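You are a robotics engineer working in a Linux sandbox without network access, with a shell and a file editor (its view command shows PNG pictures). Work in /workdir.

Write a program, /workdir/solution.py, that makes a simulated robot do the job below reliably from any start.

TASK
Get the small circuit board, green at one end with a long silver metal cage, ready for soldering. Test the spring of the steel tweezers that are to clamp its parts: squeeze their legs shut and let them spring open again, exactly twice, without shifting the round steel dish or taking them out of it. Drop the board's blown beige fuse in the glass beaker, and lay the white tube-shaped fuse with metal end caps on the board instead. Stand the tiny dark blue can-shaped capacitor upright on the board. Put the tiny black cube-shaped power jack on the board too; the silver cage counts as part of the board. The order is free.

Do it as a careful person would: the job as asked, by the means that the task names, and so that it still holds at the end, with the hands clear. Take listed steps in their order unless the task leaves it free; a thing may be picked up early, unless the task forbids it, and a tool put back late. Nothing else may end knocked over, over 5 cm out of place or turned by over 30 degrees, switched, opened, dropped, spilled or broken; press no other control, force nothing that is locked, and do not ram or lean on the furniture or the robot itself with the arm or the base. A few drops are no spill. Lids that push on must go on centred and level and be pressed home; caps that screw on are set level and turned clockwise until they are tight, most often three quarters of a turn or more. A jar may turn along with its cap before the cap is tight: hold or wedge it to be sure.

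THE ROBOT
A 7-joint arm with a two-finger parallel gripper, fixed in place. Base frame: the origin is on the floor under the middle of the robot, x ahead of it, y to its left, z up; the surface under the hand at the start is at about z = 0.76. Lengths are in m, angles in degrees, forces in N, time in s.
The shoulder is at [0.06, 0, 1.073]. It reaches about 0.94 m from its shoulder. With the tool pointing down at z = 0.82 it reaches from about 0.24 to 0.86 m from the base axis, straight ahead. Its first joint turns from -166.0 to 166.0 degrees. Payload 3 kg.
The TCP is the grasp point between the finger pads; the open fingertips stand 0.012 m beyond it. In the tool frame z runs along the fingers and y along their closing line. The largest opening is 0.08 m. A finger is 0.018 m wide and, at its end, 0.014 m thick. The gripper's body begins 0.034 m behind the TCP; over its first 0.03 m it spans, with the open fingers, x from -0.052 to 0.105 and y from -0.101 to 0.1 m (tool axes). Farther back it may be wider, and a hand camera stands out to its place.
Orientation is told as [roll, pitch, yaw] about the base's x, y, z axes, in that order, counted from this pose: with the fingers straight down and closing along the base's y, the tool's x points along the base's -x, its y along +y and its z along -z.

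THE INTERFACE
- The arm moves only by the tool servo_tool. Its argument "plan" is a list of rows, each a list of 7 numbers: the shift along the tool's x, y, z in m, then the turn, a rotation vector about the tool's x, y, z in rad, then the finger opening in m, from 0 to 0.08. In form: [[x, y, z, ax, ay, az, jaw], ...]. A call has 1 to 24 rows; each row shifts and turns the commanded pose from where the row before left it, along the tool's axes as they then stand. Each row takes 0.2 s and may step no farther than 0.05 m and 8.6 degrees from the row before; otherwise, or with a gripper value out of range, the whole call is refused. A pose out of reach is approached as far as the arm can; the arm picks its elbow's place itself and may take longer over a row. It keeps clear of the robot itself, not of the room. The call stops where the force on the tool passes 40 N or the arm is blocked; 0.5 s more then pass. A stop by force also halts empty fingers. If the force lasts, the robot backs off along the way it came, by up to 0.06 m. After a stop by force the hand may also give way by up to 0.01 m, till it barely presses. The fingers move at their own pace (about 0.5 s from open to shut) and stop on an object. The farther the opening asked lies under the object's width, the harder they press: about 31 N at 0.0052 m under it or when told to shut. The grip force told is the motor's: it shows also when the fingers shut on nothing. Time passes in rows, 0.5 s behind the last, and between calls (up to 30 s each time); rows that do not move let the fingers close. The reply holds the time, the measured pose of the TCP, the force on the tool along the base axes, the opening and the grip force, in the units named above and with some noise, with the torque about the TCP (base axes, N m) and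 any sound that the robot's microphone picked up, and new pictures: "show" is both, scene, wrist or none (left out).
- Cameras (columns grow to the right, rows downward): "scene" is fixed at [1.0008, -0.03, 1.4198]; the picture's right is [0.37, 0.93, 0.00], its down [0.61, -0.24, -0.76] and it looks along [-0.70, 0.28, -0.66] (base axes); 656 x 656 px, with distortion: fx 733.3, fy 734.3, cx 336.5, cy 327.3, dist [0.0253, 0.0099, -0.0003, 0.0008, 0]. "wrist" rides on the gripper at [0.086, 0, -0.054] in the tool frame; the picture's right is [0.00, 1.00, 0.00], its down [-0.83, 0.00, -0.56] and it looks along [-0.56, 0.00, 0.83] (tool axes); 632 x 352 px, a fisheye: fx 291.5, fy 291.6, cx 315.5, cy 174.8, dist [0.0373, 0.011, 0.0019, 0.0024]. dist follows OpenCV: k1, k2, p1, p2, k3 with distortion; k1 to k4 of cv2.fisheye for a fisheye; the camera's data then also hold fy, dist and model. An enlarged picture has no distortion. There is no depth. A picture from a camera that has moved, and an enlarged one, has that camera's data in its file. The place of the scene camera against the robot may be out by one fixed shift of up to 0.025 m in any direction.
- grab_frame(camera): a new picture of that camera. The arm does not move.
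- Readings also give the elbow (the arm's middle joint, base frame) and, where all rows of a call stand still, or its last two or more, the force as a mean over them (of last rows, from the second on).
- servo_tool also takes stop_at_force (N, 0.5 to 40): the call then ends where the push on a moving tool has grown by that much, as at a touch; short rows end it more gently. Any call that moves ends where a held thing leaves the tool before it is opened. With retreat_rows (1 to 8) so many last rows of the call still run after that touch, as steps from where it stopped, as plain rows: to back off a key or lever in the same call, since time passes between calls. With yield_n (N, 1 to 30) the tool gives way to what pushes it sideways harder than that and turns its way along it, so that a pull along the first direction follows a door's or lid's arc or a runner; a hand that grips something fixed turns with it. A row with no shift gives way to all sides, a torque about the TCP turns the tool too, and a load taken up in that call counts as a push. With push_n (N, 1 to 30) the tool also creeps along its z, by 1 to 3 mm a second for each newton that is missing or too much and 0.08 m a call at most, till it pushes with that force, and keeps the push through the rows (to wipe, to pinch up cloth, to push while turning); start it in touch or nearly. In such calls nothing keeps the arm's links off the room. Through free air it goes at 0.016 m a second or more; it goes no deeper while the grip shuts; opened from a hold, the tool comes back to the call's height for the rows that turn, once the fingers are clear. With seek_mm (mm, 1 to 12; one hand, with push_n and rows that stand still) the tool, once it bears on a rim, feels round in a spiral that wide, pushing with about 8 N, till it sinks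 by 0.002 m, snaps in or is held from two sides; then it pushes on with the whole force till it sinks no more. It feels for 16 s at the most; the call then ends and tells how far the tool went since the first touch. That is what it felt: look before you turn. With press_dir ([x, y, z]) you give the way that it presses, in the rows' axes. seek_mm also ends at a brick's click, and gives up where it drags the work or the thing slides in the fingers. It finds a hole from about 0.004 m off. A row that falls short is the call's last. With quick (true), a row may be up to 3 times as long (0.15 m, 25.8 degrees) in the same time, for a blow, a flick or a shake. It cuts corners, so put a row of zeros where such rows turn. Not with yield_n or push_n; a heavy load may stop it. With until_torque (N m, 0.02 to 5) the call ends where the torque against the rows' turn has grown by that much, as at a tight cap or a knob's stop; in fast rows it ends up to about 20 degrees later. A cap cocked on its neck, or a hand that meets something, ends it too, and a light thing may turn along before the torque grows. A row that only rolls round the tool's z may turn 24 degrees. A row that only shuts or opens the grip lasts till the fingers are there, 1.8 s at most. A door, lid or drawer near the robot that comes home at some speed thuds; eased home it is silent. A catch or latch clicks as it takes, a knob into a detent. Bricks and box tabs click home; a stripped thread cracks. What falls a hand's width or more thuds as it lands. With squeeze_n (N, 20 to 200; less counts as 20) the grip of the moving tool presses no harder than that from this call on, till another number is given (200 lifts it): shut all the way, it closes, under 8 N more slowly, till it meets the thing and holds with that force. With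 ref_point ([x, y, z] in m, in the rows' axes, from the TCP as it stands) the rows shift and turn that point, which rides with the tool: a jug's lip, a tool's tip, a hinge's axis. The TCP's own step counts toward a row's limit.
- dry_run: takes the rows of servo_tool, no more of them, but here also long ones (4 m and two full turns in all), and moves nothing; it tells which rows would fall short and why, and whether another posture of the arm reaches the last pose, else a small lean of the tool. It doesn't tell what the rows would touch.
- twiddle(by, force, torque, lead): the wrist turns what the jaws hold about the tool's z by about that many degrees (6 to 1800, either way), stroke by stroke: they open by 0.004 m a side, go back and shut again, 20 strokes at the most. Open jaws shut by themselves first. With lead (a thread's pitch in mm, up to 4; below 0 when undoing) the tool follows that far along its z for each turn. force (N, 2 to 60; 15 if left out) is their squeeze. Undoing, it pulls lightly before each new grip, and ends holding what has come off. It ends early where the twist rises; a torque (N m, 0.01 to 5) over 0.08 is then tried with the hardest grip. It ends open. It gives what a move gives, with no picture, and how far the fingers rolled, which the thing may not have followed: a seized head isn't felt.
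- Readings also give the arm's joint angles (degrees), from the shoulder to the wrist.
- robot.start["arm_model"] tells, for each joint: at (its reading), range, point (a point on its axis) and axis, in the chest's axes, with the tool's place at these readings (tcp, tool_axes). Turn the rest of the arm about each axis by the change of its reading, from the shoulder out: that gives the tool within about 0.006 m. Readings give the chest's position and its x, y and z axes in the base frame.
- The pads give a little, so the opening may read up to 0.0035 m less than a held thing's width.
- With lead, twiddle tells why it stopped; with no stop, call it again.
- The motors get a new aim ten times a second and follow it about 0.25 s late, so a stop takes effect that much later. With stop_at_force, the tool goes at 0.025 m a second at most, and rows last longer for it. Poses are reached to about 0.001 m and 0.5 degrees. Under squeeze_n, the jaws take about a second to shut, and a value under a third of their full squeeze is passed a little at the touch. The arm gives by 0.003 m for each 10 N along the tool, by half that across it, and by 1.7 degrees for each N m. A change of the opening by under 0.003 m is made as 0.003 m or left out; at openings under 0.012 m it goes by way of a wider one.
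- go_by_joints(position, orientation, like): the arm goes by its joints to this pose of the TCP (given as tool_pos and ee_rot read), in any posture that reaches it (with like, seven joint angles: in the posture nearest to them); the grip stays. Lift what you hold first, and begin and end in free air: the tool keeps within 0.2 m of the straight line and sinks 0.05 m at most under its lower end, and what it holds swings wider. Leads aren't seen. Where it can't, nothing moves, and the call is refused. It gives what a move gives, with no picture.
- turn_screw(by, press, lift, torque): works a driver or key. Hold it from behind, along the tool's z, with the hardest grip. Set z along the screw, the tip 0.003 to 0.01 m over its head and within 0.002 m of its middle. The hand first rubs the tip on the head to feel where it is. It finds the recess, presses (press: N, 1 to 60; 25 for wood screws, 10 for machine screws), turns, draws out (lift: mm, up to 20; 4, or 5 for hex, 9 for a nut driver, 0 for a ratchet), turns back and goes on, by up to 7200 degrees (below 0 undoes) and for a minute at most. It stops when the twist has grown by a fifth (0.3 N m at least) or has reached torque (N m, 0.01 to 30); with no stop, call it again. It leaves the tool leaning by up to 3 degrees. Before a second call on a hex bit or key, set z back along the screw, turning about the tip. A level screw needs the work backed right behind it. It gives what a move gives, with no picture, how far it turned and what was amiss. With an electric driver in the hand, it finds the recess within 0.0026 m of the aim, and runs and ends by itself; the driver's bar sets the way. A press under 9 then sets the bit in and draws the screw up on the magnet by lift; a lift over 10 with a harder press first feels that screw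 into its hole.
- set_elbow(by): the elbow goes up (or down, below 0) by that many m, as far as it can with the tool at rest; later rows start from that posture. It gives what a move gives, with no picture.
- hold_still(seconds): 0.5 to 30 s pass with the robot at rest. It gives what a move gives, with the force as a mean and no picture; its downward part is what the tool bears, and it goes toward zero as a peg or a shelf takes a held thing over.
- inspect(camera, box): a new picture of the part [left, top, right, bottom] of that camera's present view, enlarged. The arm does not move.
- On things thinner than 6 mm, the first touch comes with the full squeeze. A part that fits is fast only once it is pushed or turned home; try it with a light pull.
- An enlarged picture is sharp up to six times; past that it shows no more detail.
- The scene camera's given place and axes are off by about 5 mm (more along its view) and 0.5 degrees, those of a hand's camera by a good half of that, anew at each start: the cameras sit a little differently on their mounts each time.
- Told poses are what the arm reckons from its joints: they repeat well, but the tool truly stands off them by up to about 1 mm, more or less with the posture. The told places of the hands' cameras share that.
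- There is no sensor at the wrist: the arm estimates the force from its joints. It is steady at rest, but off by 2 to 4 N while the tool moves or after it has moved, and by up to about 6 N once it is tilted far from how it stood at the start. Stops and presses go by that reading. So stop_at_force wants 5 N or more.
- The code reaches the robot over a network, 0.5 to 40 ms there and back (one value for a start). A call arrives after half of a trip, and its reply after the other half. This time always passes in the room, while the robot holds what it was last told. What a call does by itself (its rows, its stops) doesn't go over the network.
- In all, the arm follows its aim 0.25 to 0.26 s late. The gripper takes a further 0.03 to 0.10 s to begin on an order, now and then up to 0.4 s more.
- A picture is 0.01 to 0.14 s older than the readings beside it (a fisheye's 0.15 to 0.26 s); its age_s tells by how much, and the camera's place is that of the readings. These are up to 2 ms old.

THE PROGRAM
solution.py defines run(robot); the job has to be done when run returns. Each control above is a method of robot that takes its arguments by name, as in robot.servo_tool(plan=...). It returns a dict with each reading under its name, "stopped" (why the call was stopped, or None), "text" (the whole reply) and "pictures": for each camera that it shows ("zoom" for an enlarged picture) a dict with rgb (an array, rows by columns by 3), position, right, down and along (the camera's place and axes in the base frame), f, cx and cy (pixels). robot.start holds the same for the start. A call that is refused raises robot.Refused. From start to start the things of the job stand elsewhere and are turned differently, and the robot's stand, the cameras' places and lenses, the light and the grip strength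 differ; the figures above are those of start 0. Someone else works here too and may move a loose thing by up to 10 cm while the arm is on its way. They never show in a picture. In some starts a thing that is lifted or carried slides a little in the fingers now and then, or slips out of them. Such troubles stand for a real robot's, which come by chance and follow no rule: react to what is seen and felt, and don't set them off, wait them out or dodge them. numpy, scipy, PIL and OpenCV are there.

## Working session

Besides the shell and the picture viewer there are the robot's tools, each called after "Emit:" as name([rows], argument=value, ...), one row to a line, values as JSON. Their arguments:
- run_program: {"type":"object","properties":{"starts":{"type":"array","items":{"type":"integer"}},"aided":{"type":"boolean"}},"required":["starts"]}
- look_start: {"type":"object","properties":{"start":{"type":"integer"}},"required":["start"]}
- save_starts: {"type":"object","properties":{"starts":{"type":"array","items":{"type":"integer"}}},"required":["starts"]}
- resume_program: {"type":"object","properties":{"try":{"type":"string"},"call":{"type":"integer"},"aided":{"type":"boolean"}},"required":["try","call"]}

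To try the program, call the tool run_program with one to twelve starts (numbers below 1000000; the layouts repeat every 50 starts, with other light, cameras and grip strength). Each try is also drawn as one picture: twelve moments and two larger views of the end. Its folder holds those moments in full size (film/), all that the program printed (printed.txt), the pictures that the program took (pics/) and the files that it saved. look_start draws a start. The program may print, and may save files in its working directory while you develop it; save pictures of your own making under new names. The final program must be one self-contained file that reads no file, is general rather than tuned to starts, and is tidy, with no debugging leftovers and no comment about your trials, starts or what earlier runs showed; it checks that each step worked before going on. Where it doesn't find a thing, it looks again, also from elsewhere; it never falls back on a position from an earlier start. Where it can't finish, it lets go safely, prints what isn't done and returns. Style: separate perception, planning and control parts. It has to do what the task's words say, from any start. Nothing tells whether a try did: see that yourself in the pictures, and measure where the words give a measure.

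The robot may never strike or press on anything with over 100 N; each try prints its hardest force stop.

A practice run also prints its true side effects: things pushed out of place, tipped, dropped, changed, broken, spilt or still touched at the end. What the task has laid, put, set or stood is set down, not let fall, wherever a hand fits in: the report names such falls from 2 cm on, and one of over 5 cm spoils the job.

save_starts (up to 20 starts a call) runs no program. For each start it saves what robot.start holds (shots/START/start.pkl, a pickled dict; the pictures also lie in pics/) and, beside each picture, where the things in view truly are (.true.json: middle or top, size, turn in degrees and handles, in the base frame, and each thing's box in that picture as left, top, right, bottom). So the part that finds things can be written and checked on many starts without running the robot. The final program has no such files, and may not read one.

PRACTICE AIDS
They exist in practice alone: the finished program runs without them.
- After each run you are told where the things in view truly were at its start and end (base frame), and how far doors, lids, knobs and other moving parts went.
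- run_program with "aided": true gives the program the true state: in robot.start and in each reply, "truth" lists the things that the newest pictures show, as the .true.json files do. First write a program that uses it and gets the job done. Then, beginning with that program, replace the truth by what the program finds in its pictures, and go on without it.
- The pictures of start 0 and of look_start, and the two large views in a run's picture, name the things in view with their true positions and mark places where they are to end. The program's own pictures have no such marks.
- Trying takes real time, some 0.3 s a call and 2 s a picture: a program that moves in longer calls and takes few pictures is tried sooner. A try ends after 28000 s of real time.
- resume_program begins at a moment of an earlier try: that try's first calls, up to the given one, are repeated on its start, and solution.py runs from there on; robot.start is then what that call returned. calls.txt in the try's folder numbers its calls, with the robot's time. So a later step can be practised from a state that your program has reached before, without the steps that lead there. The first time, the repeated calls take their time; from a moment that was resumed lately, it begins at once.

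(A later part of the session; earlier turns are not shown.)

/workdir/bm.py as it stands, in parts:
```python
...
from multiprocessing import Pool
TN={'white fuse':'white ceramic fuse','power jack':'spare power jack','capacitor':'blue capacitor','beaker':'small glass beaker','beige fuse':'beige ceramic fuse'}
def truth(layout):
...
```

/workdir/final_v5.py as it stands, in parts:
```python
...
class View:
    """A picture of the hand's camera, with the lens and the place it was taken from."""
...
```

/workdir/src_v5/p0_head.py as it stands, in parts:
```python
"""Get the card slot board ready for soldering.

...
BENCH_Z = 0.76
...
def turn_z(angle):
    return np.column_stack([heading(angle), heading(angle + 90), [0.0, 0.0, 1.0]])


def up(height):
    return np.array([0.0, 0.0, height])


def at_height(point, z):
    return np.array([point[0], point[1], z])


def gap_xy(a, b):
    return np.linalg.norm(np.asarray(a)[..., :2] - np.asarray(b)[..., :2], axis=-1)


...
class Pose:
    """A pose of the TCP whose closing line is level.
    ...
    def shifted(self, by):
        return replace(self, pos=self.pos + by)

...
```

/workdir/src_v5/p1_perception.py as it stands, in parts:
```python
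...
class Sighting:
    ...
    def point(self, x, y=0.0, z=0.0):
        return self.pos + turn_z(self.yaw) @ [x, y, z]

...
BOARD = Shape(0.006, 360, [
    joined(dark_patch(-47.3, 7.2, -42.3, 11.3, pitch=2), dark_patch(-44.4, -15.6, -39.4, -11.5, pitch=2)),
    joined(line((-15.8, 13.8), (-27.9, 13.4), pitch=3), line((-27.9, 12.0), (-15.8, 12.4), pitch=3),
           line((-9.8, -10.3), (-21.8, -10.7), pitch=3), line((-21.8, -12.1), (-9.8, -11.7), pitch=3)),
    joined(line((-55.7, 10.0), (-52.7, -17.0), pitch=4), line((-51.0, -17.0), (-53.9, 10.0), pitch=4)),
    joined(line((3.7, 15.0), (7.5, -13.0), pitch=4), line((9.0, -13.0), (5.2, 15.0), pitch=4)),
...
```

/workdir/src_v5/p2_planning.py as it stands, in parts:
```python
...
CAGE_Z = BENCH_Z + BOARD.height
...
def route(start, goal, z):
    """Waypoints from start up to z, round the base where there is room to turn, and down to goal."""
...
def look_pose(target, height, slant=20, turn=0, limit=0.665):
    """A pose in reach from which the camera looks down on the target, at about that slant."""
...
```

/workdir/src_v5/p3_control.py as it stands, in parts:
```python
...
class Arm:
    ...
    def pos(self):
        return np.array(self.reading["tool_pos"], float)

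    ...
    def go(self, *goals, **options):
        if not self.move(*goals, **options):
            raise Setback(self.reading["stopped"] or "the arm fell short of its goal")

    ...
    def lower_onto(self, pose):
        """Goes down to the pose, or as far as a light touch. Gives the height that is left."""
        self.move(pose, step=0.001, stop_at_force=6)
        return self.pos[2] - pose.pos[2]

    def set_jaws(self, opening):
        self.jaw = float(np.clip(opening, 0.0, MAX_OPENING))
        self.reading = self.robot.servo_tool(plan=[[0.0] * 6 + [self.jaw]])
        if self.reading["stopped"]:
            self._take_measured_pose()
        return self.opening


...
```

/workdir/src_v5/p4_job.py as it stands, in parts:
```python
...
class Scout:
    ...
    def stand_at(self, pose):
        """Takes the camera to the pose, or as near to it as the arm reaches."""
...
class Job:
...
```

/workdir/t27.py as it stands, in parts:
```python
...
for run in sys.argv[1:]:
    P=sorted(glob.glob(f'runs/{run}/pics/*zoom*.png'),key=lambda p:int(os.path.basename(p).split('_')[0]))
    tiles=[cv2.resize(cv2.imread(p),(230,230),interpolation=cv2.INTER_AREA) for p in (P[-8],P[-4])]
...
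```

View /workdir/v/a.png

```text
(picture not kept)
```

```bash
cd /workdir; sed -n 1,400p src/p1_perception.py
```

```text
# ----------------------------------------------------------------------------------------------
# Perception: what the things look like
# ----------------------------------------------------------------------------------------------

@dataclass(frozen=True)
class Edge:
    """Points along an edge of a thing, in its own frame, with their level normals.

    A signed edge is brighter on the side of its normals. An edge with a bulge is the outline of
    a lying cylinder of that radius, which looks wider at a slant. An edge that does not show on
    every ground has a low weight.
    """
    points: np.ndarray
    normals: np.ndarray
    signed: bool = True
    bulge: float = 0.0
    weight: float = 1.0


def line(start, end, z=0.0, pitch=1.5, **kind):
    """A straight edge, given in mm. Its normal points to the right of its way."""
    start, way = np.array([*start, z], float), np.array([*np.subtract(end, start), 0.0])
    count = max(1, round(np.linalg.norm(way) / pitch))
    normal = np.array([way[1], -way[0], 0.0]) / np.linalg.norm(way)
    points = start + way * (np.arange(count)[:, None] + 0.5) / count
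    return Edge(points / 1000, np.tile(normal, (count, 1)), **kind)


def circle(radius, z=0.0, count=24, middle=(0, 0), dark_inside=True, **kind):
    spokes = np.array([heading(angle) for angle in np.arange(count) * 360 / count])
    return Edge((spokes * radius + [*middle, z]) / 1000, spokes if dark_inside else -spokes, **kind)


def joined(*edges):
    return replace(edges[0], points=np.vstack([edge.points for edge in edges]),
                   normals=np.vstack([edge.normals for edge in edges]))


def dark_patch(left, bottom, right, top, **kind):
    corners = [(left, bottom), (right, bottom), (right, top), (left, top)]
    return joined(*(line(corners[i - 1], corners[i], **kind) for i in range(4)))


class Shape:
    """The edges by which a thing is known. Their frame lies `height` above the thing's foot.

    The shape looks the same after a turn by `period`; 0 stands for a round one. `rim` is the outline
    of its top. It is searched for in steps of `cell`, and a fit counts from the score `sure` on.
    Each of its `tests` rates the colours of a fit from 0 to 1.
    """

    def __init__(self, height, period, edges, rim=None, sure=0.5, tests=(), cell=0.0005):
        self.height, self.period, self.rim = height, period, rim
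        self.sure, self.tests, self.cell = sure, tests, cell
        self.weights = np.array([edge.weight for edge in edges]) / sum(edge.weight for edge in edges)
        counts = [len(edge.points) for edge in edges]
        self.points = np.vstack([edge.points for edge in edges])
        self.normals = np.vstack([edge.normals for edge in edges])
        self.signed = np.repeat([edge.signed for edge in edges], counts)
        self.bulge = np.repeat([edge.bulge for edge in edges], counts)
        self.edge_of = np.repeat(np.arange(len(edges)), counts)
        self.radius = float(np.linalg.norm(self.points[:, :2], axis=1).max())

    def rate(self, support):
        """One figure from 0 to 1 that is high only where every edge has support."""
        means = np.bincount(self.edge_of, support) / np.bincount(self.edge_of)
        return float(np.prod((means + 0.1) ** self.weights) - 0.1)


@dataclass(frozen=True)
class Sighting:
    shape: Shape
    pos: np.ndarray
    yaw: float = 0.0
    score: float = 0.0
    calm: float = 1.0

    @property
    def foot_z(self):
        return self.pos[2] - self.shape.height

    @property
    def certainty(self):
        """1 or more for a fit that counts."""
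        return self.score / self.shape.sure

    @property
    def rim(self):
        return self.pos + self.shape.rim.points @ turn_z(self.yaw).T

    def point(self, x, y=0.0, z=0.0):
        return self.pos + turn_z(self.yaw) @ [x, y, z]

    def outline(self, view):
        """The shape's points and normals in the base frame, as that view sees them."""
        turn = turn_z(self.yaw)
        points, normals = self.pos + self.shape.points @ turn.T, self.shape.normals @ turn.T
        rays = points - view.pos
        slant = np.sum(rays * normals, axis=1) / rays[:, 2]
        return points + normals * (self.shape.bulge * (np.hypot(1, slant) - 1))[:, None], normals


def sample(image, pixels):
    pixels = np.asarray(pixels, np.float32)
    flat = pixels.reshape(len(pixels), -1, 2)
    values = cv2.remap(image, flat[..., 0], flat[..., 1], cv2.INTER_LINEAR, borderMode=cv2.BORDER_REPLICATE)
    return values.reshape(pixels.shape[:-1] + image.shape[2:])


def saturate(contrast, knee=0.012):
    return contrast ** 2 / (contrast ** 2 + knee ** 2)


def colours_along(edge, sighting, view):
    pixels = view.project(sighting.pos + edge.points @ turn_z(sighting.yaw).T)
    return sample(view.rgb, pixels[:, None])[:, 0].astype(float)


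def tone(edges, sighting, view):
    """How bright the thing is along these lines, and how much redder than blue, as logarithms."""
    colour = np.log(np.median(np.vstack([colours_along(edge, sighting, view) for edge in edges]), axis=0) + 2)
    return np.array([colour.mean(), colour[0] - colour[2]])


def plain_along(edges):
    """The test that the colour does not change along each of these lines."""
    def test(sighting, view):
        rows = [colours_along(edge, sighting, view).mean(axis=1) for edge in edges]
        unrest = np.mean([row.std() / (row.mean() + 40) for row in rows])
        return 1 - 0.7 * saturate(unrest ** 2, 0.07 ** 2)
    return test


def has_blue_sleeve(sighting, view):
    """The test that the side toward the camera is darker and bluer than the top."""
    facing = replace(sighting, yaw=azimuth(view.pos - sighting.pos))
    top = tone([circle(2.0, count=12)], facing, view)
    side = tone([line((4.3, -2), (4.3, 2), z=z) for z in range(-13, -2, 2)], facing, view)
    darker, bluer = np.maximum(top - side, 0)
    return 1 - 0.8 * (1 - saturate(darker, 0.07) * saturate(bluer, 0.06))


def is_dark(blue):
    """The test that the middle is much darker than the ground, and is blue or is not."""
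    def test(sighting, view):
        middle, ground = (tone([circle(radius)], sighting, view) for radius in (3.5, 14))
        darkness = np.interp(ground[0] - middle[0], (0.1, 0.6), (0, 1))
        blueness = np.interp(ground[1] / 2 - middle[1], (0.18, 0.4), (0, 1))
        return darkness * (blueness if blue else 1 - blueness)
    return test


def ends_within(border):
    """The test that the colour of the middle does not go on at this line round it, as on a larger thing."""
    def test(sighting, view):
        brightness, warmth = tone([circle(2.5, z=4)], sighting, view)
        around = np.log(colours_along(border, sighting, view) + 2)
        return np.mean(np.hypot((around.mean(axis=1) - brightness) / 2, around[:, 0] - around[:, 2] - warmth) > 0.25)
    return test


def facing_leads(sighting, views):
    """The sighting of a lying capacitor, turned so that its x points to the end with the thin leads."""
    def streaks(end):
        rows = np.log([[colours_along(line((x, -5), (x, 5), pitch=0.25), end, view).mean(axis=1) + 15
                        for x in np.linspace(10, 12.4, 5)] for view in views])
        ridges = rows - ndimage.median_filter(rows, (1, 1, 11), mode="nearest")
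        unevenness = np.sqrt(ridges.var(axis=1).mean(axis=1))
        return np.median(abs(ridges.mean(axis=1)).max(axis=1) / (unevenness + 0.007))
    return max(sighting, replace(sighting, yaw=sighting.yaw + 180), key=streaks)


FUSE_LENGTH, FUSE_WIDTH = 0.032, 0.00635
FUSE_BODY = [line((-8, y), (8, y), z=2.4, pitch=0.7) for y in (-1.3, 0, 1.3)]
FUSE_FLANKS = [line((-8, y), (8, y)) for y in (-5, 5)]

BOARD = Shape(0.006, 360, [
    joined(dark_patch(-47.3, 7.2, -42.3, 11.3, pitch=2), dark_patch(-44.4, -15.6, -39.4, -11.5, pitch=2)),
    joined(line((-15.8, 13.8), (-27.9, 13.4), pitch=3), line((-27.9, 12.0), (-15.8, 12.4), pitch=3),
           line((-9.8, -10.3), (-21.8, -10.7), pitch=3), line((-21.8, -12.1), (-9.8, -11.7), pitch=3)),
    joined(line((-55.7, 10.0), (-52.7, -17.0), pitch=4), line((-51.0, -17.0), (-53.9, 10.0), pitch=4)),
    joined(line((3.7, 15.0), (7.5, -13.0), pitch=4), line((9.0, -13.0), (5.2, 15.0), pitch=4)),
    line((7.0, -13.6), (-50.5, -17.2), pitch=4),
], rim=dark_patch(-61, -23, 15, 15, pitch=3), cell=0.001)
CAGE_GREY = [line((-38, 8), (0, 9)), line((-36, -14), (4, -11.5))]
FUSE = Shape(FUSE_WIDTH / 2, 180, [
    joined(*(line((x, -r), (end, -r), pitch=2, signed=False, bulge=0.003)
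             for x, end, r in ((-16, -10, 3.1), (-10, 10, 2.7), (10, 16, 3.1)))),
    joined(*(line((x, r), (end, r), pitch=2, signed=False, bulge=0.003)
             for x, end, r in ((16, 10, 3.1), (10, -10, 2.7), (-10, -16, 3.1)))),
    joined(*(line((x, -2), (x, 2), z=2.9, pitch=1, signed=False) for x in (-10, 10))),
    joined(*(line((x, -2), (x, 2), z=2.9, pitch=1, signed=False) for x in (-16, 16))),
], rim=dark_patch(-16, -3.2, 16, 3.2, z=3.2), sure=0.59, tests=[plain_along(FUSE_BODY)])
JACK = Shape(0.011, 180, [dark_patch(-5.4, -6.9, 5.4, 6.9), circle(1.0, z=-0.6, count=8, dark_inside=False)],
             rim=dark_patch(-5.6, -7.1, 5.6, 7.1), sure=0.68,
             tests=[plain_along([dark_patch(-4.1, -5.2, 4.1, 5.2)]), is_dark(blue=False)])
JACK_FLANK = [dark_patch(-4.1, -4.1, 4.1, 4.1), line((-4, -4), (4, 4), pitch=0.7)]
JACK_ON_SIDE, JACK_ON_END = (
    Shape(height, period, [dark_patch(-5.4, -half, 5.4, half)], rim=dark_patch(-7.1, -7.1, 7.1, 7.1), sure=0.77,
          tests=[plain_along(JACK_FLANK), is_dark(blue=False)])
    for height, period, half in ((0.011, 180, 6.9), (0.014, 90, 5.4)))
CAPACITOR = Shape(0.016, 0, [circle(4.9, z=-0.6, weight=0.25), circle(3.8, dark_inside=False)],
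                  rim=circle(5, z=5), sure=0.72, tests=[has_blue_sleeve])
CAPACITOR_LYING = Shape(0.005, 180, [
    *(line((-7 * side, -4.9 * side), (7 * side, -4.9 * side), signed=False, bulge=0.0049) for side in (1, -1)),
    joined(*(line((x, -2), (x, 2), z=4.6, pitch=1, signed=False) for x in (-8, 8))),
], rim=dark_patch(-8, -5, 13, 5, z=5), sure=0.66,
    tests=[plain_along([line((-5, y), (5, y), z=4, pitch=0.5) for y in (-3, -1, 1, 3)]), is_dark(blue=True),
           ends_within(dark_patch(-13, -9, 13, 9))])
BEAKER = Shape(0.055, 0, [circle(25.5, count=48), circle(24.1, count=48, dark_inside=False)],
               rim=circle(26, count=48), sure=0.6)
FINGERTIPS_OPENING = 0.03
FINGERTIPS = Shape(0.0, 360, [
    joined(line((-5, 21), (-5, 16), pitch=0.7), line((-5, -16), (-5, -21), pitch=0.7)),
    joined(line((-4.5, 15.2), (-1.5, 15.1), pitch=0.5), line((-1.5, -15.1), (-4.5, -15.2), pitch=0.5)),
])
DISH = Shape(0.042, 0, [circle(74.0, count=90, signed=False)], rim=circle(75, count=120), cell=0.0013)
# The frame of the tweezers lies where their legs meet when shut, with x toward their tips.
TWEEZERS = Shape(0.006, 360, [
    joined(*(line((-50, back), (46, tip), pitch=4, signed=False) for back, tip in leg))
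    for leg in (((1.2, 1.2), (-0.7, 0.65)), ((-2.4, -9.35), (-3.6, -10.0)))
], rim=line((-66, 0), (47, 0)), cell=0.0003)


# ----------------------------------------------------------------------------------------------
# Perception: finding shapes in pictures
# ----------------------------------------------------------------------------------------------

class Grid:
    """Square cells on a level plane; columns run along x and rows along y."""

    def __init__(self, low, high, cell):
        self.low, self.cell = np.asarray(low, float)[:2], cell
        self.shape = tuple(np.ceil((np.asarray(high)[:2] - self.low) / cell).astype(int)[::-1])

    def place(self, rows, columns, z):
        x, y = self.low[0] + columns * self.cell, self.low[1] + rows * self.cell
        return np.stack(np.broadcast_arrays(x, y, z), axis=-1)

    def rectify(self, view, z):
        """The picture as it would lie on the plane at z, and which cells it covers."""
        places = self.place(*np.indices(self.shape), z)
        blur = max(0.4 * self.cell / abs(view.pixel_size(places.mean(axis=(0, 1)))), 0.3)
        pixels = view.project(places)
        return sample(cv2.GaussianBlur(view.rgb.astype(np.float32), (0, 0), blur), pixels), view.contains(pixels, 3)


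def edge_maps(image, covered, directions=16):
    """For each direction, how clearly the picture brightens that way at or beside each cell."""
    smooth = cv2.GaussianBlur(image, (0, 0), 0.8)
    level = cv2.GaussianBlur(image, (0, 0), 2.0) + 15
    slope_x = cv2.Sobel(smooth, -1, 1, 0, scale=1 / 8) / level
    slope_y = cv2.Sobel(smooth, -1, 0, 1, scale=1 / 8) / level
    channel = np.argmax(slope_x ** 2 + slope_y ** 2, axis=2)[..., None]
    slope_x, slope_y = (np.take_along_axis(s, channel, 2)[..., 0] for s in (slope_x, slope_y))
    steepness = np.hypot(slope_x, slope_y) + 1e-6
    crest = saturate(cv2.morphologyEx(steepness, cv2.MORPH_TOPHAT, np.ones((7, 7))), 0.02) * covered
    crest *= cv2.Canny(np.int16(1e4 * slope_x), np.int16(1e4 * slope_y), 1, 1, L2gradient=True) > 0
    maps = []
    for angle in np.arange(directions) * 360 / directions:
        way = heading(angle).astype(np.float32)
        along = np.maximum((slope_x * way[0] + slope_y * way[1]) / steepness, 0)
        beside = cv2.dilate(crest * np.square(np.square(along)), np.ones((2, 2)))
        maps.append(np.maximum(beside, 0.6 * cv2.dilate(beside, np.ones((3, 3)))))
    return np.array(maps)


def calm_around(edges, inner, outer):
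    """For each cell, how free of edges the ring between these two radii is, from 0 to 1."""
    distance = np.hypot(*np.mgrid[-int(outer):int(outer) + 1, -int(outer):int(outer) + 1])
    ring = ((distance >= inner) & (distance <= outer)).astype(np.float32)
    return np.exp(-2 * cv2.filter2D(np.square(edges.max(axis=0)), -1, ring / ring.sum()))


def propose(shape, view, foot_z, near, within, about_yaw):
    """The places where the shape's edges match the picture best, roughly; at any yaw unless one is given."""
    count = 50 if within > 0.03 else 24 if within > 0.012 else 8
    z = foot_z + shape.height
    low, high = near - within, near + within
    cell = max(view.pixel_size(near), shape.cell)
    margin = int((shape.radius + 0.01) / cell) + 1
    grid = Grid(low - margin * cell, high + margin * cell, cell)
    maps = {}
    for level in np.unique(shape.points[:, 2]):
        signed = edge_maps(*grid.rectify(view, z + level))
        maps[level] = (np.maximum(signed, np.roll(signed, len(signed) // 2, axis=0)), signed)
    rows, columns = (size - 2 * margin for size in grid.shape)
    best, best_yaw = np.zeros((2, rows, columns), np.float32)
    turns = int(np.radians(shape.period) * shape.radius / (2.5 * cell)) + 1
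    yaws = np.arange(turns) * shape.period / turns
    if about_yaw is not None and shape.period:
        yaws = about_yaw + yaws[abs(wrap(yaws, shape.period)) < 10]
    for yaw in yaws:
        offsets = (shape.points + 0.1 * shape.bulge[:, None] * shape.normals) @ turn_z(yaw).T
        offsets = np.ceil(offsets[:, :2] / cell).astype(int) + margin
        ways = np.round((np.degrees(np.arctan2(*shape.normals.T[1::-1])) + yaw) / 22.5).astype(int) % 16
        total = np.ones((rows, columns), np.float32)
        for edge in np.unique(shape.edge_of):
            members = np.flatnonzero(shape.edge_of == edge)
            support = np.zeros((rows, columns), np.float32)
            for i in members:
                column, row = offsets[i]
                support += maps[shape.points[i, 2]][int(shape.signed[i])][
                    ways[i], row:row + rows, column:column + columns]
            total *= (support / len(members) + 0.1) ** np.float32(shape.weights[edge])
        best_yaw[total > best] = yaw
        best = np.maximum(best, total)
    best -= 0.1
    calm = calm_around(maps[0.0][1], (shape.radius + 0.003) / cell, margin)[margin:-margin, margin:-margin]
    merit = best * calm if within > 0.03 else best
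    peaks = np.argwhere((merit == ndimage.maximum_filter(merit, 5)) & (best > 0.15))
    peaks = sorted(map(tuple, peaks), key=lambda peak: -merit[peak])[:count]
    return [Sighting(shape, grid.place(*np.add(peak, margin), z), float(best_yaw[peak]), calm=float(calm[peak]))
            for peak in peaks]


def trace_edges(sighting, view, reach):
    """Looks across each point of the outline for the nearest clear edge.

    Gives the outline's normals, the edges' offsets along them and how clear the edges are.
    """
    points, normals = sighting.outline(view)
    step = max(view.pixel_size(sighting.pos), 0.00025) / 2
    across = np.arange(-int(reach / step) - 8, int(reach / step) + 9) * step
    tangents = np.cross(normals, up(1))
    probes = (points[:, None, None] + across[:, None, None] * normals[:, None, None]
              + np.array([-2, 0, 2])[:, None] * step * tangents[:, None, None])
    strips = sample(view.rgb.astype(np.float32), view.project(probes))
    profile = strips.mean(axis=2)
    level = ndimage.gaussian_filter1d(profile, 5, axis=1) + 15
    slope = 2 * ndimage.gaussian_filter1d(profile, 1.6, axis=1, order=1) / level
    slope = np.take_along_axis(slope, np.argmax(abs(slope), axis=2)[..., None], 2)[..., 0]
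    slope = np.where(sighting.shape.signed[:, None], np.maximum(slope, 0), abs(slope))
    sideways = abs(ndimage.gaussian_filter1d(strips[:, :, 2] - strips[:, :, 0], 1.6, axis=1) / level).max(axis=2)
    crest = ndimage.white_tophat(slope, (1, 15)) * slope / np.hypot(slope, sideways + 1e-9)
    is_peak = (slope >= np.roll(slope, 1, axis=1)) & (slope > np.roll(slope, -1, axis=1)) & (abs(across) <= reach)
    merit = is_peak * saturate(crest, 0.05) * np.exp(-(across / reach) ** 2)
    index, every = np.clip(merit.argmax(axis=1), 1, len(across) - 2), np.arange(len(points))
    before, peak, after = (slope[every, index + k] for k in (-1, 0, 1))
    between = np.clip((after - before) / (2 * (2 * peak - before - after) + 1e-9), -0.5, 0.5)
    clarity = saturate(crest[every, index]) * is_peak[every, index] * view.contains(view.project(points), 4)
    return normals, across[index] + step * between, clarity


def refine(sighting, view):
    """Fits the outline to the edges in the view, and rates the fit."""
    radius = sighting.shape.radius
    for reach in (0.002, 0.0012, 0.0008):
        normals, offsets, clarity = trace_edges(sighting, view, reach)
        levers = np.cross(sighting.shape.points, sighting.shape.normals)[:, 2] / radius
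        effect, change = np.column_stack([normals[:, :2], levers]), np.zeros(3)
        for _ in range(5):
            weighted = effect.T * clarity / (1 + ((offsets - effect @ change) / (reach / 3)) ** 2)
            change = np.linalg.solve(weighted @ effect + 0.1 * np.eye(3), weighted @ offsets)
        sighting = replace(sighting, pos=sighting.pos + at_height(change, 0.0),
                           yaw=sighting.yaw + np.degrees(change[2] / radius))
    slack = 0.0003 + 0.5 * view.pixel_size(sighting.pos) + 0.004 * radius
    _, offsets, clarity = trace_edges(sighting, view, 2 * slack)
    score = sighting.shape.rate(clarity * np.exp(-(offsets / slack) ** 4))
    return replace(sighting, score=score * np.prod([test(sighting, view) for test in sighting.shape.tests]))


def locate(shape, view, near, within=0.02, foot_z=BENCH_Z, about_yaw=None):
    """The fits of the shape around a point, the best one first."""
    fits = [refine(rough, view) for rough in propose(shape, view, foot_z, near, within, about_yaw)]
    return sorted(fits, key=lambda fit: -fit.score)


def locate_anywhere(shape, view):
    corners = view.on_plane((view.size - 1) * [[0, 0], [0, 1], [1, 0], [1, 1]], BENCH_Z + shape.height)
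    low, high = corners.min(axis=0), corners.max(axis=0)
    return locate(shape, view, (low + high) / 2, min(np.max(high - low) / 2, 0.3))


def distinct(sightings, gap):
    """The sightings without those that lie within gap of an earlier one."""
    kept = []
    for sighting in sightings:
        if all(gap_xy(sighting.pos, other.pos) > gap for other in kept):
            kept.append(sighting)
    return kept


def follow(sighting, view, within=0.008):
    """The thing as a new view shows it, if it is still about where it was."""
    shape = sighting.shape
    fits = [refine(sighting, view), *locate(shape, view, sighting.pos, within, sighting.foot_z, sighting.yaw)]
    fit = max(fits, key=lambda fit: fit.score)
    return replace(fit, yaw=sighting.yaw + (wrap(fit.yaw - sighting.yaw, shape.period) if shape.period else 0.0))


def confirm(sighting, views):
    """Follows a sighting through several views; only a thing at the supposed height passes."""
    fits = [follow(sighting, view) for view in views]
    middle = np.median([fit.pos for fit in fits], axis=0)
    weights = np.array([fit.score * (gap_xy(fit.pos, middle) < 0.002 + 0.02 * fit.shape.radius) for fit in fits])
    if weights.max() <= 0:
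        return replace(sighting, score=0.0)
```

```bash
cd /workdir; cat > t33.py <<'E'
import sys,glob,os,json,cv2,numpy as np
import final_v5 as S
def load(p):
    j=json.load(open(p[:-4]+'.json'));j['rgb']=cv2.imread(p)[...,::-1];return S.View(j)
tiles=[]
for run in sys.argv[1:]:
    P=sorted(glob.glob(f'runs/{run}/pics/*zoom*.png'),key=lambda p:int(os.path.basename(p).split('_')[0]))
    col=[]
    for p in P[-2:]:
        im=cv2.imread(p);h,w=im.shape[:2];c=im[h//2-h//6:h//2+h//6,w//2-w//6:w//2+w//6]
        col.append(cv2.resize(c,(260,260),interpolation=cv2.INTER_CUBIC))
    cv2.putText(col[0],run.split('start')[1],(5,20),0,0.7,(0,0,255),2);tiles.append(np.vstack(col))
while len(tiles)%6: tiles.append(tiles[0]*0)
cv2.imwrite('v/a.png',np.vstack([np.hstack(tiles[i:i+6]) for i in range(0,len(tiles),6)]))
E
python t33.py $(cd runs; ls -d 037_*)
```

```text
(no output)
```

View /workdir/v/a.png

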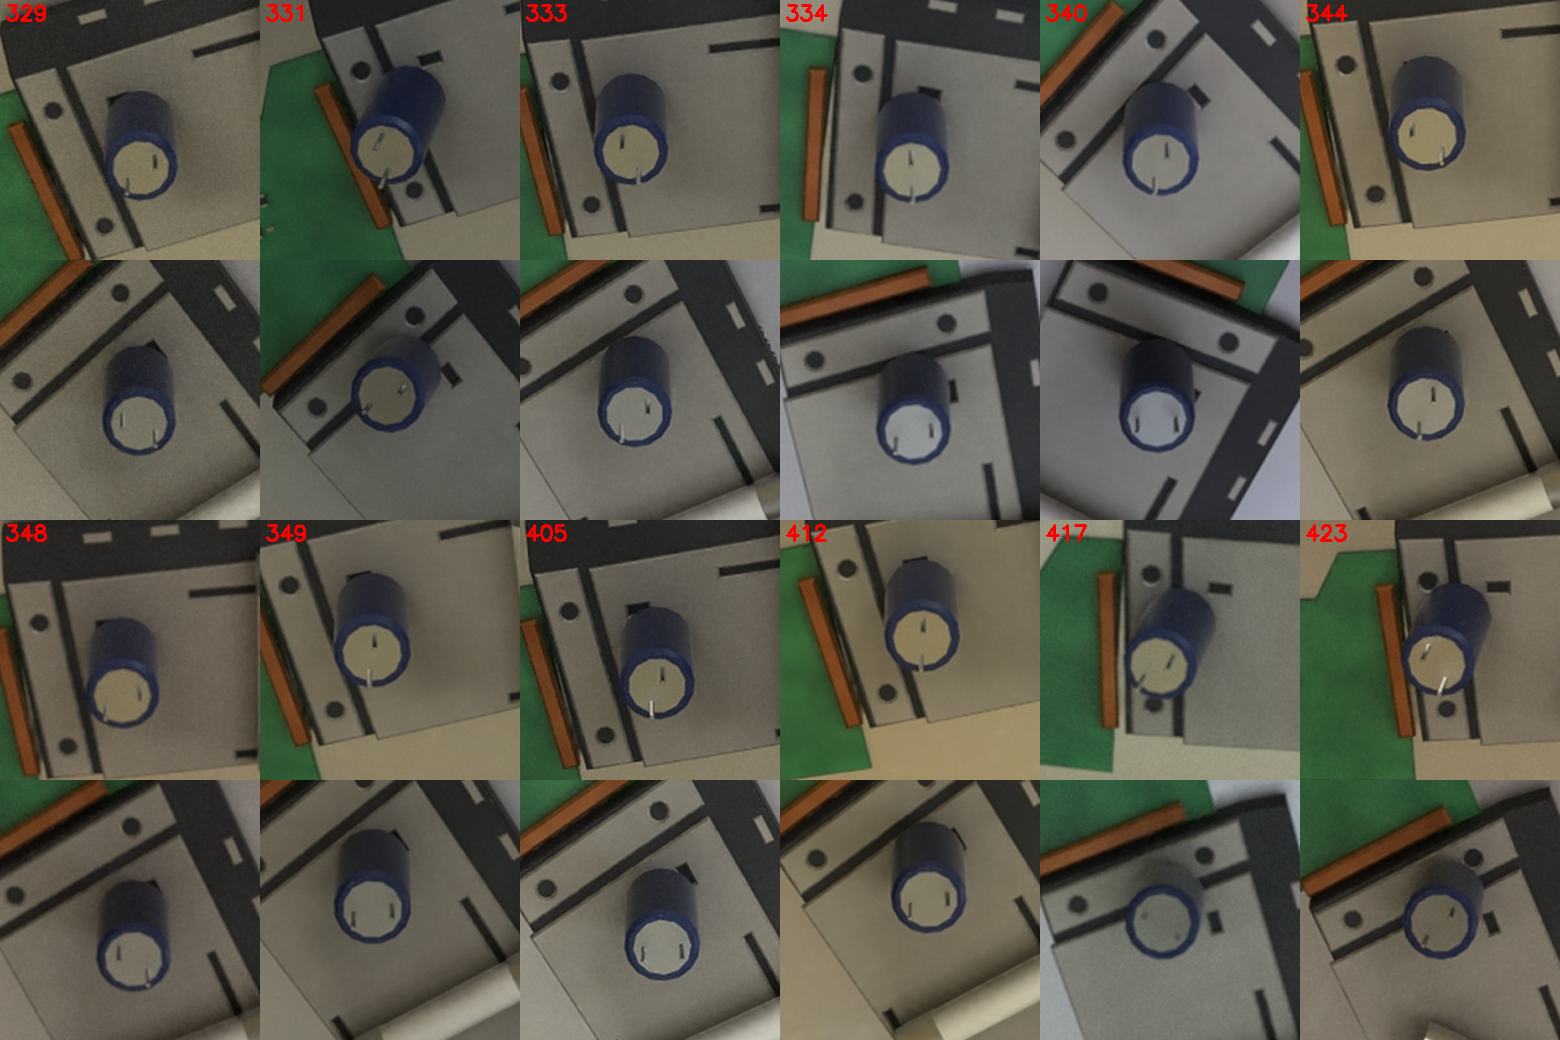

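```bash
cd /workdir; cat src/dev_tail.py; cat > tail_flat.py <<'E'


def run(robot):
    job=Job(robot); arm=job.arm; T={}
    def upd(r):
        for t in r.get('truth') or []: T[t['name']]=t
    upd(robot.start)
    def look(): upd(robot.grab_frame(camera='wrist'))
    job.scout.stand_at(look_pose(np.array(T['card slot board']['centre']),0.36)); look()
    print(T['blue capacitor'])
    B=T['card slot board']; b=Sighting(BOARD,at_height(B['centre'],CAGE_Z),B['yaw'])
    def grab(name,yaw,lift,op):
        c=np.array(T[name]['centre']); foot=CAGE_Z if gap_xy(c,b.pos)<0.065 else BENCH_Z
        p=Pose(at_height(c,foot+lift+0.012),yaw); arm.set_jaws(op)
        if gap_xy(arm.pos,c)>0.03: arm.go(*route(arm.pose,p.shifted(up(0.05)),0.9))
        arm.go(p.shifted(up(0.03)),p.shifted(up(0.004)),step=0.01); arm.lower_onto(p); arm.set_jaws(0); arm.go(p.shifted(up(0.03)),step=0.015)
    def put(pt,yaw,lift,op):
        p=Pose(pt+up(lift+0.012),yaw)
        if gap_xy(arm.pos,pt)>0.06: arm.go(*route(arm.pose,p.shifted(up(0.05)),0.9))
        arm.go(p.shifted(up(0.03)),p.shifted(up(0.004)),step=0.01); arm.lower_onto(p.shifted(up(-0.003))); z=arm.pos[2]-p.pos[2]
        arm.go(arm.pose.shifted(up(0.0003))); arm.set_jaws(op); arm.go(p.shifted(up(0.04)),step=0.01,settle=3); look(); return z
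    yaw=b.yaw+90
    grab('beige ceramic fuse',b.yaw,0.001,0.02); put(b.point(-0.02,-0.07,-0.006),b.yaw,0.001,0.018)
    for x,y in [(-4,-3),(0,-3),(2,-3),(3,-3),(4,-3),(5,-3),(6,-3),(0,4),(2,4),(-2,8),(-4,11),(0,-10),(2,-10),(-4,-13),(-20,-3),(-20,-13),(-20,9),(-40,-3),(-44,-3),(-47,-3),(-50,-3),(-53,-3),(-47,4),(-47,-10)]:
        grab('blue capacitor',yaw,0.006,0.026); z=put(b.point(x/1000,y/1000),yaw,0.006,0.02)
        t=T['blue capacitor']; B=T['card slot board']; b=Sighting(BOARD,at_height(B['centre'],CAGE_Z),B['yaw'])
        print((x,y),'touch',round(z*1000,1),'at',np.round((np.array(t['centre'])-b.pos)@turn_z(b.yaw)*1000,1),'tilt',t.get('tilt'))
        if np.array(t['centre'])[2]<0.773: break
E
./build.sh dev tail_flat.py
```

```text
import sys, time as _t, traceback as _tb, functools as _f
_LOG=open('log.txt','w');_J=open('joints.txt','w');_R=[None,0]
def _fmt(x):
    if isinstance(x,Sighting): return 'S(%s yaw %.1f sc %.2f)%s'%(np.round(x.pos,4),x.yaw,x.score,''.join(' '+n for n in ('JACK_ON_SIDE','JACK_ON_END','CAPACITOR_LYING') if globals().get(n) is x.shape))
    if isinstance(x,Thing): return x.name
    if isinstance(x,Hold): return 'H(%s %s)'%(x.part.name,np.round(x.foot,4))
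    if isinstance(x,Move): return 'M(%s yaw %.0f lean %.0f open %.4f cost %.2f %s)'%(np.round(x.pose.pos,4),x.pose.yaw,x.pose.lean,x.opening,x.cost,x.grip.angle if x.grip else '')
    if isinstance(x,Pose): return 'P(%s %.0f %.0f)'%(np.round(x.pos,4),x.yaw,x.lean)
    if isinstance(x,np.ndarray): return str(np.round(x,4)) if x.size<8 else str(x.shape)
    if isinstance(x,(float,np.floating)): return '%.4f'%x
    if isinstance(x,(list,tuple)): return '['+', '.join(map(_fmt,x[:2]))+']'
    if isinstance(x,(View,Bench)) or callable(x): return '.'
    return str(x)
def _wrap(f,method=True):
    @_f.wraps(f)
    def g(*a,**k):
        try: r=f(*a,**k)
        except Exception as e:
            print(_R[1],f.__name__,'RAISED',repr(e),'' if isinstance(e,(Setback,NotFound)) else _tb.format_exc(),file=_LOG,flush=True);raise
        print(_R[1],f.__name__,*map(_fmt,a[method:]),'->',_fmt(r),file=_LOG,flush=True);return r
    return g
for _c,_ns in ((Scout,'scan hints'),(Job,'choose approach pick_up is_in_place recover'),(Arm,'set_jaws lower_onto rest')):
    for _n in _ns.split(): setattr(_c,_n,_wrap(getattr(_c,_n)))
for _n in ['calibrate']: globals()[_n]=_wrap(globals()[_n],False)
import pickle as _pk
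def _dump(f):
    @_f.wraps(f)
    def g(*a):
        b=a[-1];_pk.dump(dict(seen={t.name:(x.pos,x.yaw,x.score,t.shapes.index(x.shape)) for t,x in b.seen.items()},clutter=b.clutter.astype('f4'),args=[x.name if isinstance(x,Thing) else _fmt(x) for x in a[:-1]]),open('bench_%03d_%s.pkl'%(_R[1],f.__name__),'wb'));return f(*a)
    return g
for _n in [n for n in globals() if n.startswith('plan_')]: globals()[_n]=_dump(globals()[_n])
_cal=calibrate
def calibrate(board,views,fv):
    print('fingers',[(round(follow(*p,.01).score,2),np.round(((follow(*p,.01).pos-p[0].pos)@turn_z(p[0].yaw))[:2]*1e3,1).tolist()) for p in fv],file=_LOG);return _cal(board,views,fv)
_fol=follow
def follow(s,v,*a):
    r=_fol(s,v,*a)
    if _tb.extract_stack(limit=2)[0].name=='glance': print('   refollow',_fmt(r),'d',np.round((r.pos-s.pos)[:2]*1e3,1),file=_LOG)
    return r
_ref=refine
def refine(s,v):
    r=_ref(s,v)
    if sys._getframe(1).f_code.co_name in ('is_still_there','glance'): print('   follow',_fmt(r),'d',np.round((r.pos-s.pos)[:2]*1e3,1),file=_LOG)
    return r
_rec=Scout.recognise
def _r(self,t,*a):
    r=_rec(self,t,*a)
    if r.certainty<1.08 or _tb.extract_stack(limit=2)[0].name=='inspect': print('   recognise',t.name,_fmt(r),file=_LOG)
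    return r
Scout.recognise=_r
class _Spy:
    def __init__(s,r): s.r=r;s.start=r.start;s.Refused=r.Refused
    def __getattr__(s,n):
        def f(**k):
            _R[1]+=1;r=getattr(s.r,n)(**k)
            if r.get('stopped') or 'heard' in r['text'] or 'fall short' in r['text'] or 'out of reach' in r['text']: print(_R[1],n,'!!',r.get('stopped'),r.get('tool_pos'),r.get('opening'),[l[:200] for l in r['text'].split('\n') if 'heard' in l or 'short' in l][:2],file=_LOG,flush=True)
            if 'joint angles' in r and n!='dry_run': print(_R[1],n,np.round(r['tool_pos'],2),np.round(r['joint angles']).astype(int).tolist(),file=_J,flush=True)
            return r
        return f
_run=run
def run(robot):
    t=_t.time();_run(_Spy(robot));print('real',round(_t.time()-t),'cpu',round(_t.process_time()),'calls',_R[1],file=_LOG,flush=True)
1804 solution.py
```

Emit:
run_program(starts=[5], aided=true)

```text
start 5: the program ran to its end; ended at 342 s after 281 calls; force stops 0; side effects: none; picture: runs/038_start5/film.png
truly, at the start (base frame, m): tweezers leg middle [0.648, 0.122, 0.778], turned to -0.0 degrees (shut 0.0, open 5.0); beige ceramic fuse middle [0.435, 0.371, 0.769], turned -45.0 degrees; small glass beaker middle [0.457, 0.207, 0.788], turned 128.0 degrees; blue capacitor middle [0.572, 0.304, 0.77], turned -98.0 degrees; card slot board middle [0.449, 0.357, 0.763], turned -45.0 degrees; white ceramic fuse middle [0.552, 0.34, 0.763], turned 25.0 degrees; spare power jack middle [0.434, 0.262, 0.765], turned -105.0 degrees; coin cell middle [0.421, 0.499, 0.762], turned -45.0 degrees; spare processor chip middle [0.435, 0.548, 0.762], turned -39.0 degrees; blue penlight cell middle [0.491, 0.485, 0.767], turned 35.0 degrees; grey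 penlight cell middle [0.541, 0.435, 0.767], turned 49.0 degrees; black test probe middle [0.238, 0.746, 0.765], turned -136.0 degrees
truly, at the end (base frame, m): tweezers leg middle [0.648, 0.122, 0.778], turned to -0.0 degrees (shut 0.0, open 5.0); beige ceramic fuse middle [0.386, 0.322, 0.763], turned -45.0 degrees; small glass beaker middle [0.457, 0.207, 0.788], turned 128.0 degrees; blue capacitor middle [0.409, 0.385, 0.776], turned -100.0 degrees; card slot board middle [0.449, 0.358, 0.763], turned -45.0 degrees; white ceramic fuse middle [0.552, 0.34, 0.763], turned 25.0 degrees; spare power jack middle [0.434, 0.262, 0.765], turned -105.0 degrees; coin cell middle [0.421, 0.499, 0.762], turned -45.0 degrees; blue penlight cell middle [0.491, 0.485, 0.767], turned 35.0 degrees; grey penlight cell middle [0.541, 0.435, 0.767], turned 49.0 degrees; spare processor chip middle [0.435, 0.548, 0.762], turned -39.0 degrees; soldering iron cord middle [0.528, 0.599, 0.766]; power resistor middle [0.711, 0.265, 0.765], turned -35.0 degrees; steel tweezers middle [0.653, 0.125, 0.778], turned -47.0 degrees; soldering iron middle [0.636, 0.693, 0.793], turned -135.0 degrees; steel parts dish middle [0.661, 0.117, 0.781], turned -45.0 degrees
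truly, parts that move: tweezers leg turns from 0 (shut) to 5 (open) degrees: -0 at the start, -0 to -0 on the way, -0 at the end; supply volts knob turns from 0 (shut) to 270 (open) degrees: 0 at the start, 0 to 0 on the way, 0 at the end; supply current limit knob turns from 0 (shut) to 270 (open) degrees: 0 at the start, 0 to 0 on the way, 0 at the end; supply power switch turns from 0 (shut) to 40 (open) degrees: -0 at the start, -0 to -0 on the way, -0 at the end; solder station heat knob turns from 0 (shut) to 180 (open) degrees: 0 at the start, 0 to 0 on the way, 0 at the end
{'name': 'blue capacitor', 'centre': [0.572, 0.304, 0.77], 'size': [0.01, 0.01, 0.021], 'yaw': -98.0, 'tilt': 0, 'foot_top_z': [0.76, 0.781]}
(-4, -3) touch -0.1 at [-4.2 -2.8 10. ] tilt 0
(0, -3) touch 0.2 at [-0.  -2.8 10. ] tilt 0
(2, -3) touch 0.0 at [ 2.1 -3.5 10. ] tilt 0
(3, -3) touch 0.4 at [ 3.5 -4.9 10. ] tilt 0
(4, -3) touch 0.4 at [ 4.2 -2.8 10. ] tilt 0
(5, -3) touch -0.5 at [ 4.2 -2.8 10. ] tilt 0
(6, -3) touch 0.5 at [ 8.5 -2.8 10. ] tilt 10
(0, 4) touch -0.1 at [ 0.7  3.5 10. ] tilt 0
(2, 4) touch -0.9 at [ 2.1  4.9 10. ] tilt 0
(-2, 8) touch 0.5 at [-2.1  7.8 10. ] tilt 0
(-4, 11) touch 0.4 at [-4.2 11.3 10. ] tilt 0
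(0, -10) touch 0.1 at [  0.7 -10.6  10. ] tilt 0
(2, -10) touch -0.1 at [  2.8 -11.3  10. ] tilt 0
(-4, -13) touch -0.2 at [ -4.2 -12.7  10. ] tilt 0
(-20, -3) touch 0.0 at [-21.2  -4.2  10. ] tilt 0
(-20, -13) touch -0.3 at [-19.8 -12.7  10. ] tilt 0
(-20, 9) touch -0.1 at [-20.5   9.2  10. ] tilt 0
(-40, -3) touch -0.6 at [-40.3  -2.1  10. ] tilt 0
(-44, -3) touch 0.1 at [-44.5  -3.5  10. ] tilt 0
(-47, -3) touch 0.0 at [-47.4  -3.5  10. ] tilt 0
(-50, -3) touch 0.1 at [-50.2  -3.5  10. ] tilt 0
(-53, -3) touch 0.6 at [-55.9  -3.5  10. ] tilt 10
(-47, 4) touch 0.1 at [-48.1   4.2  10. ] tilt 0
(-47, -10) touch -0.1 at [-47.4  -9.2  10. ] tilt 0
```

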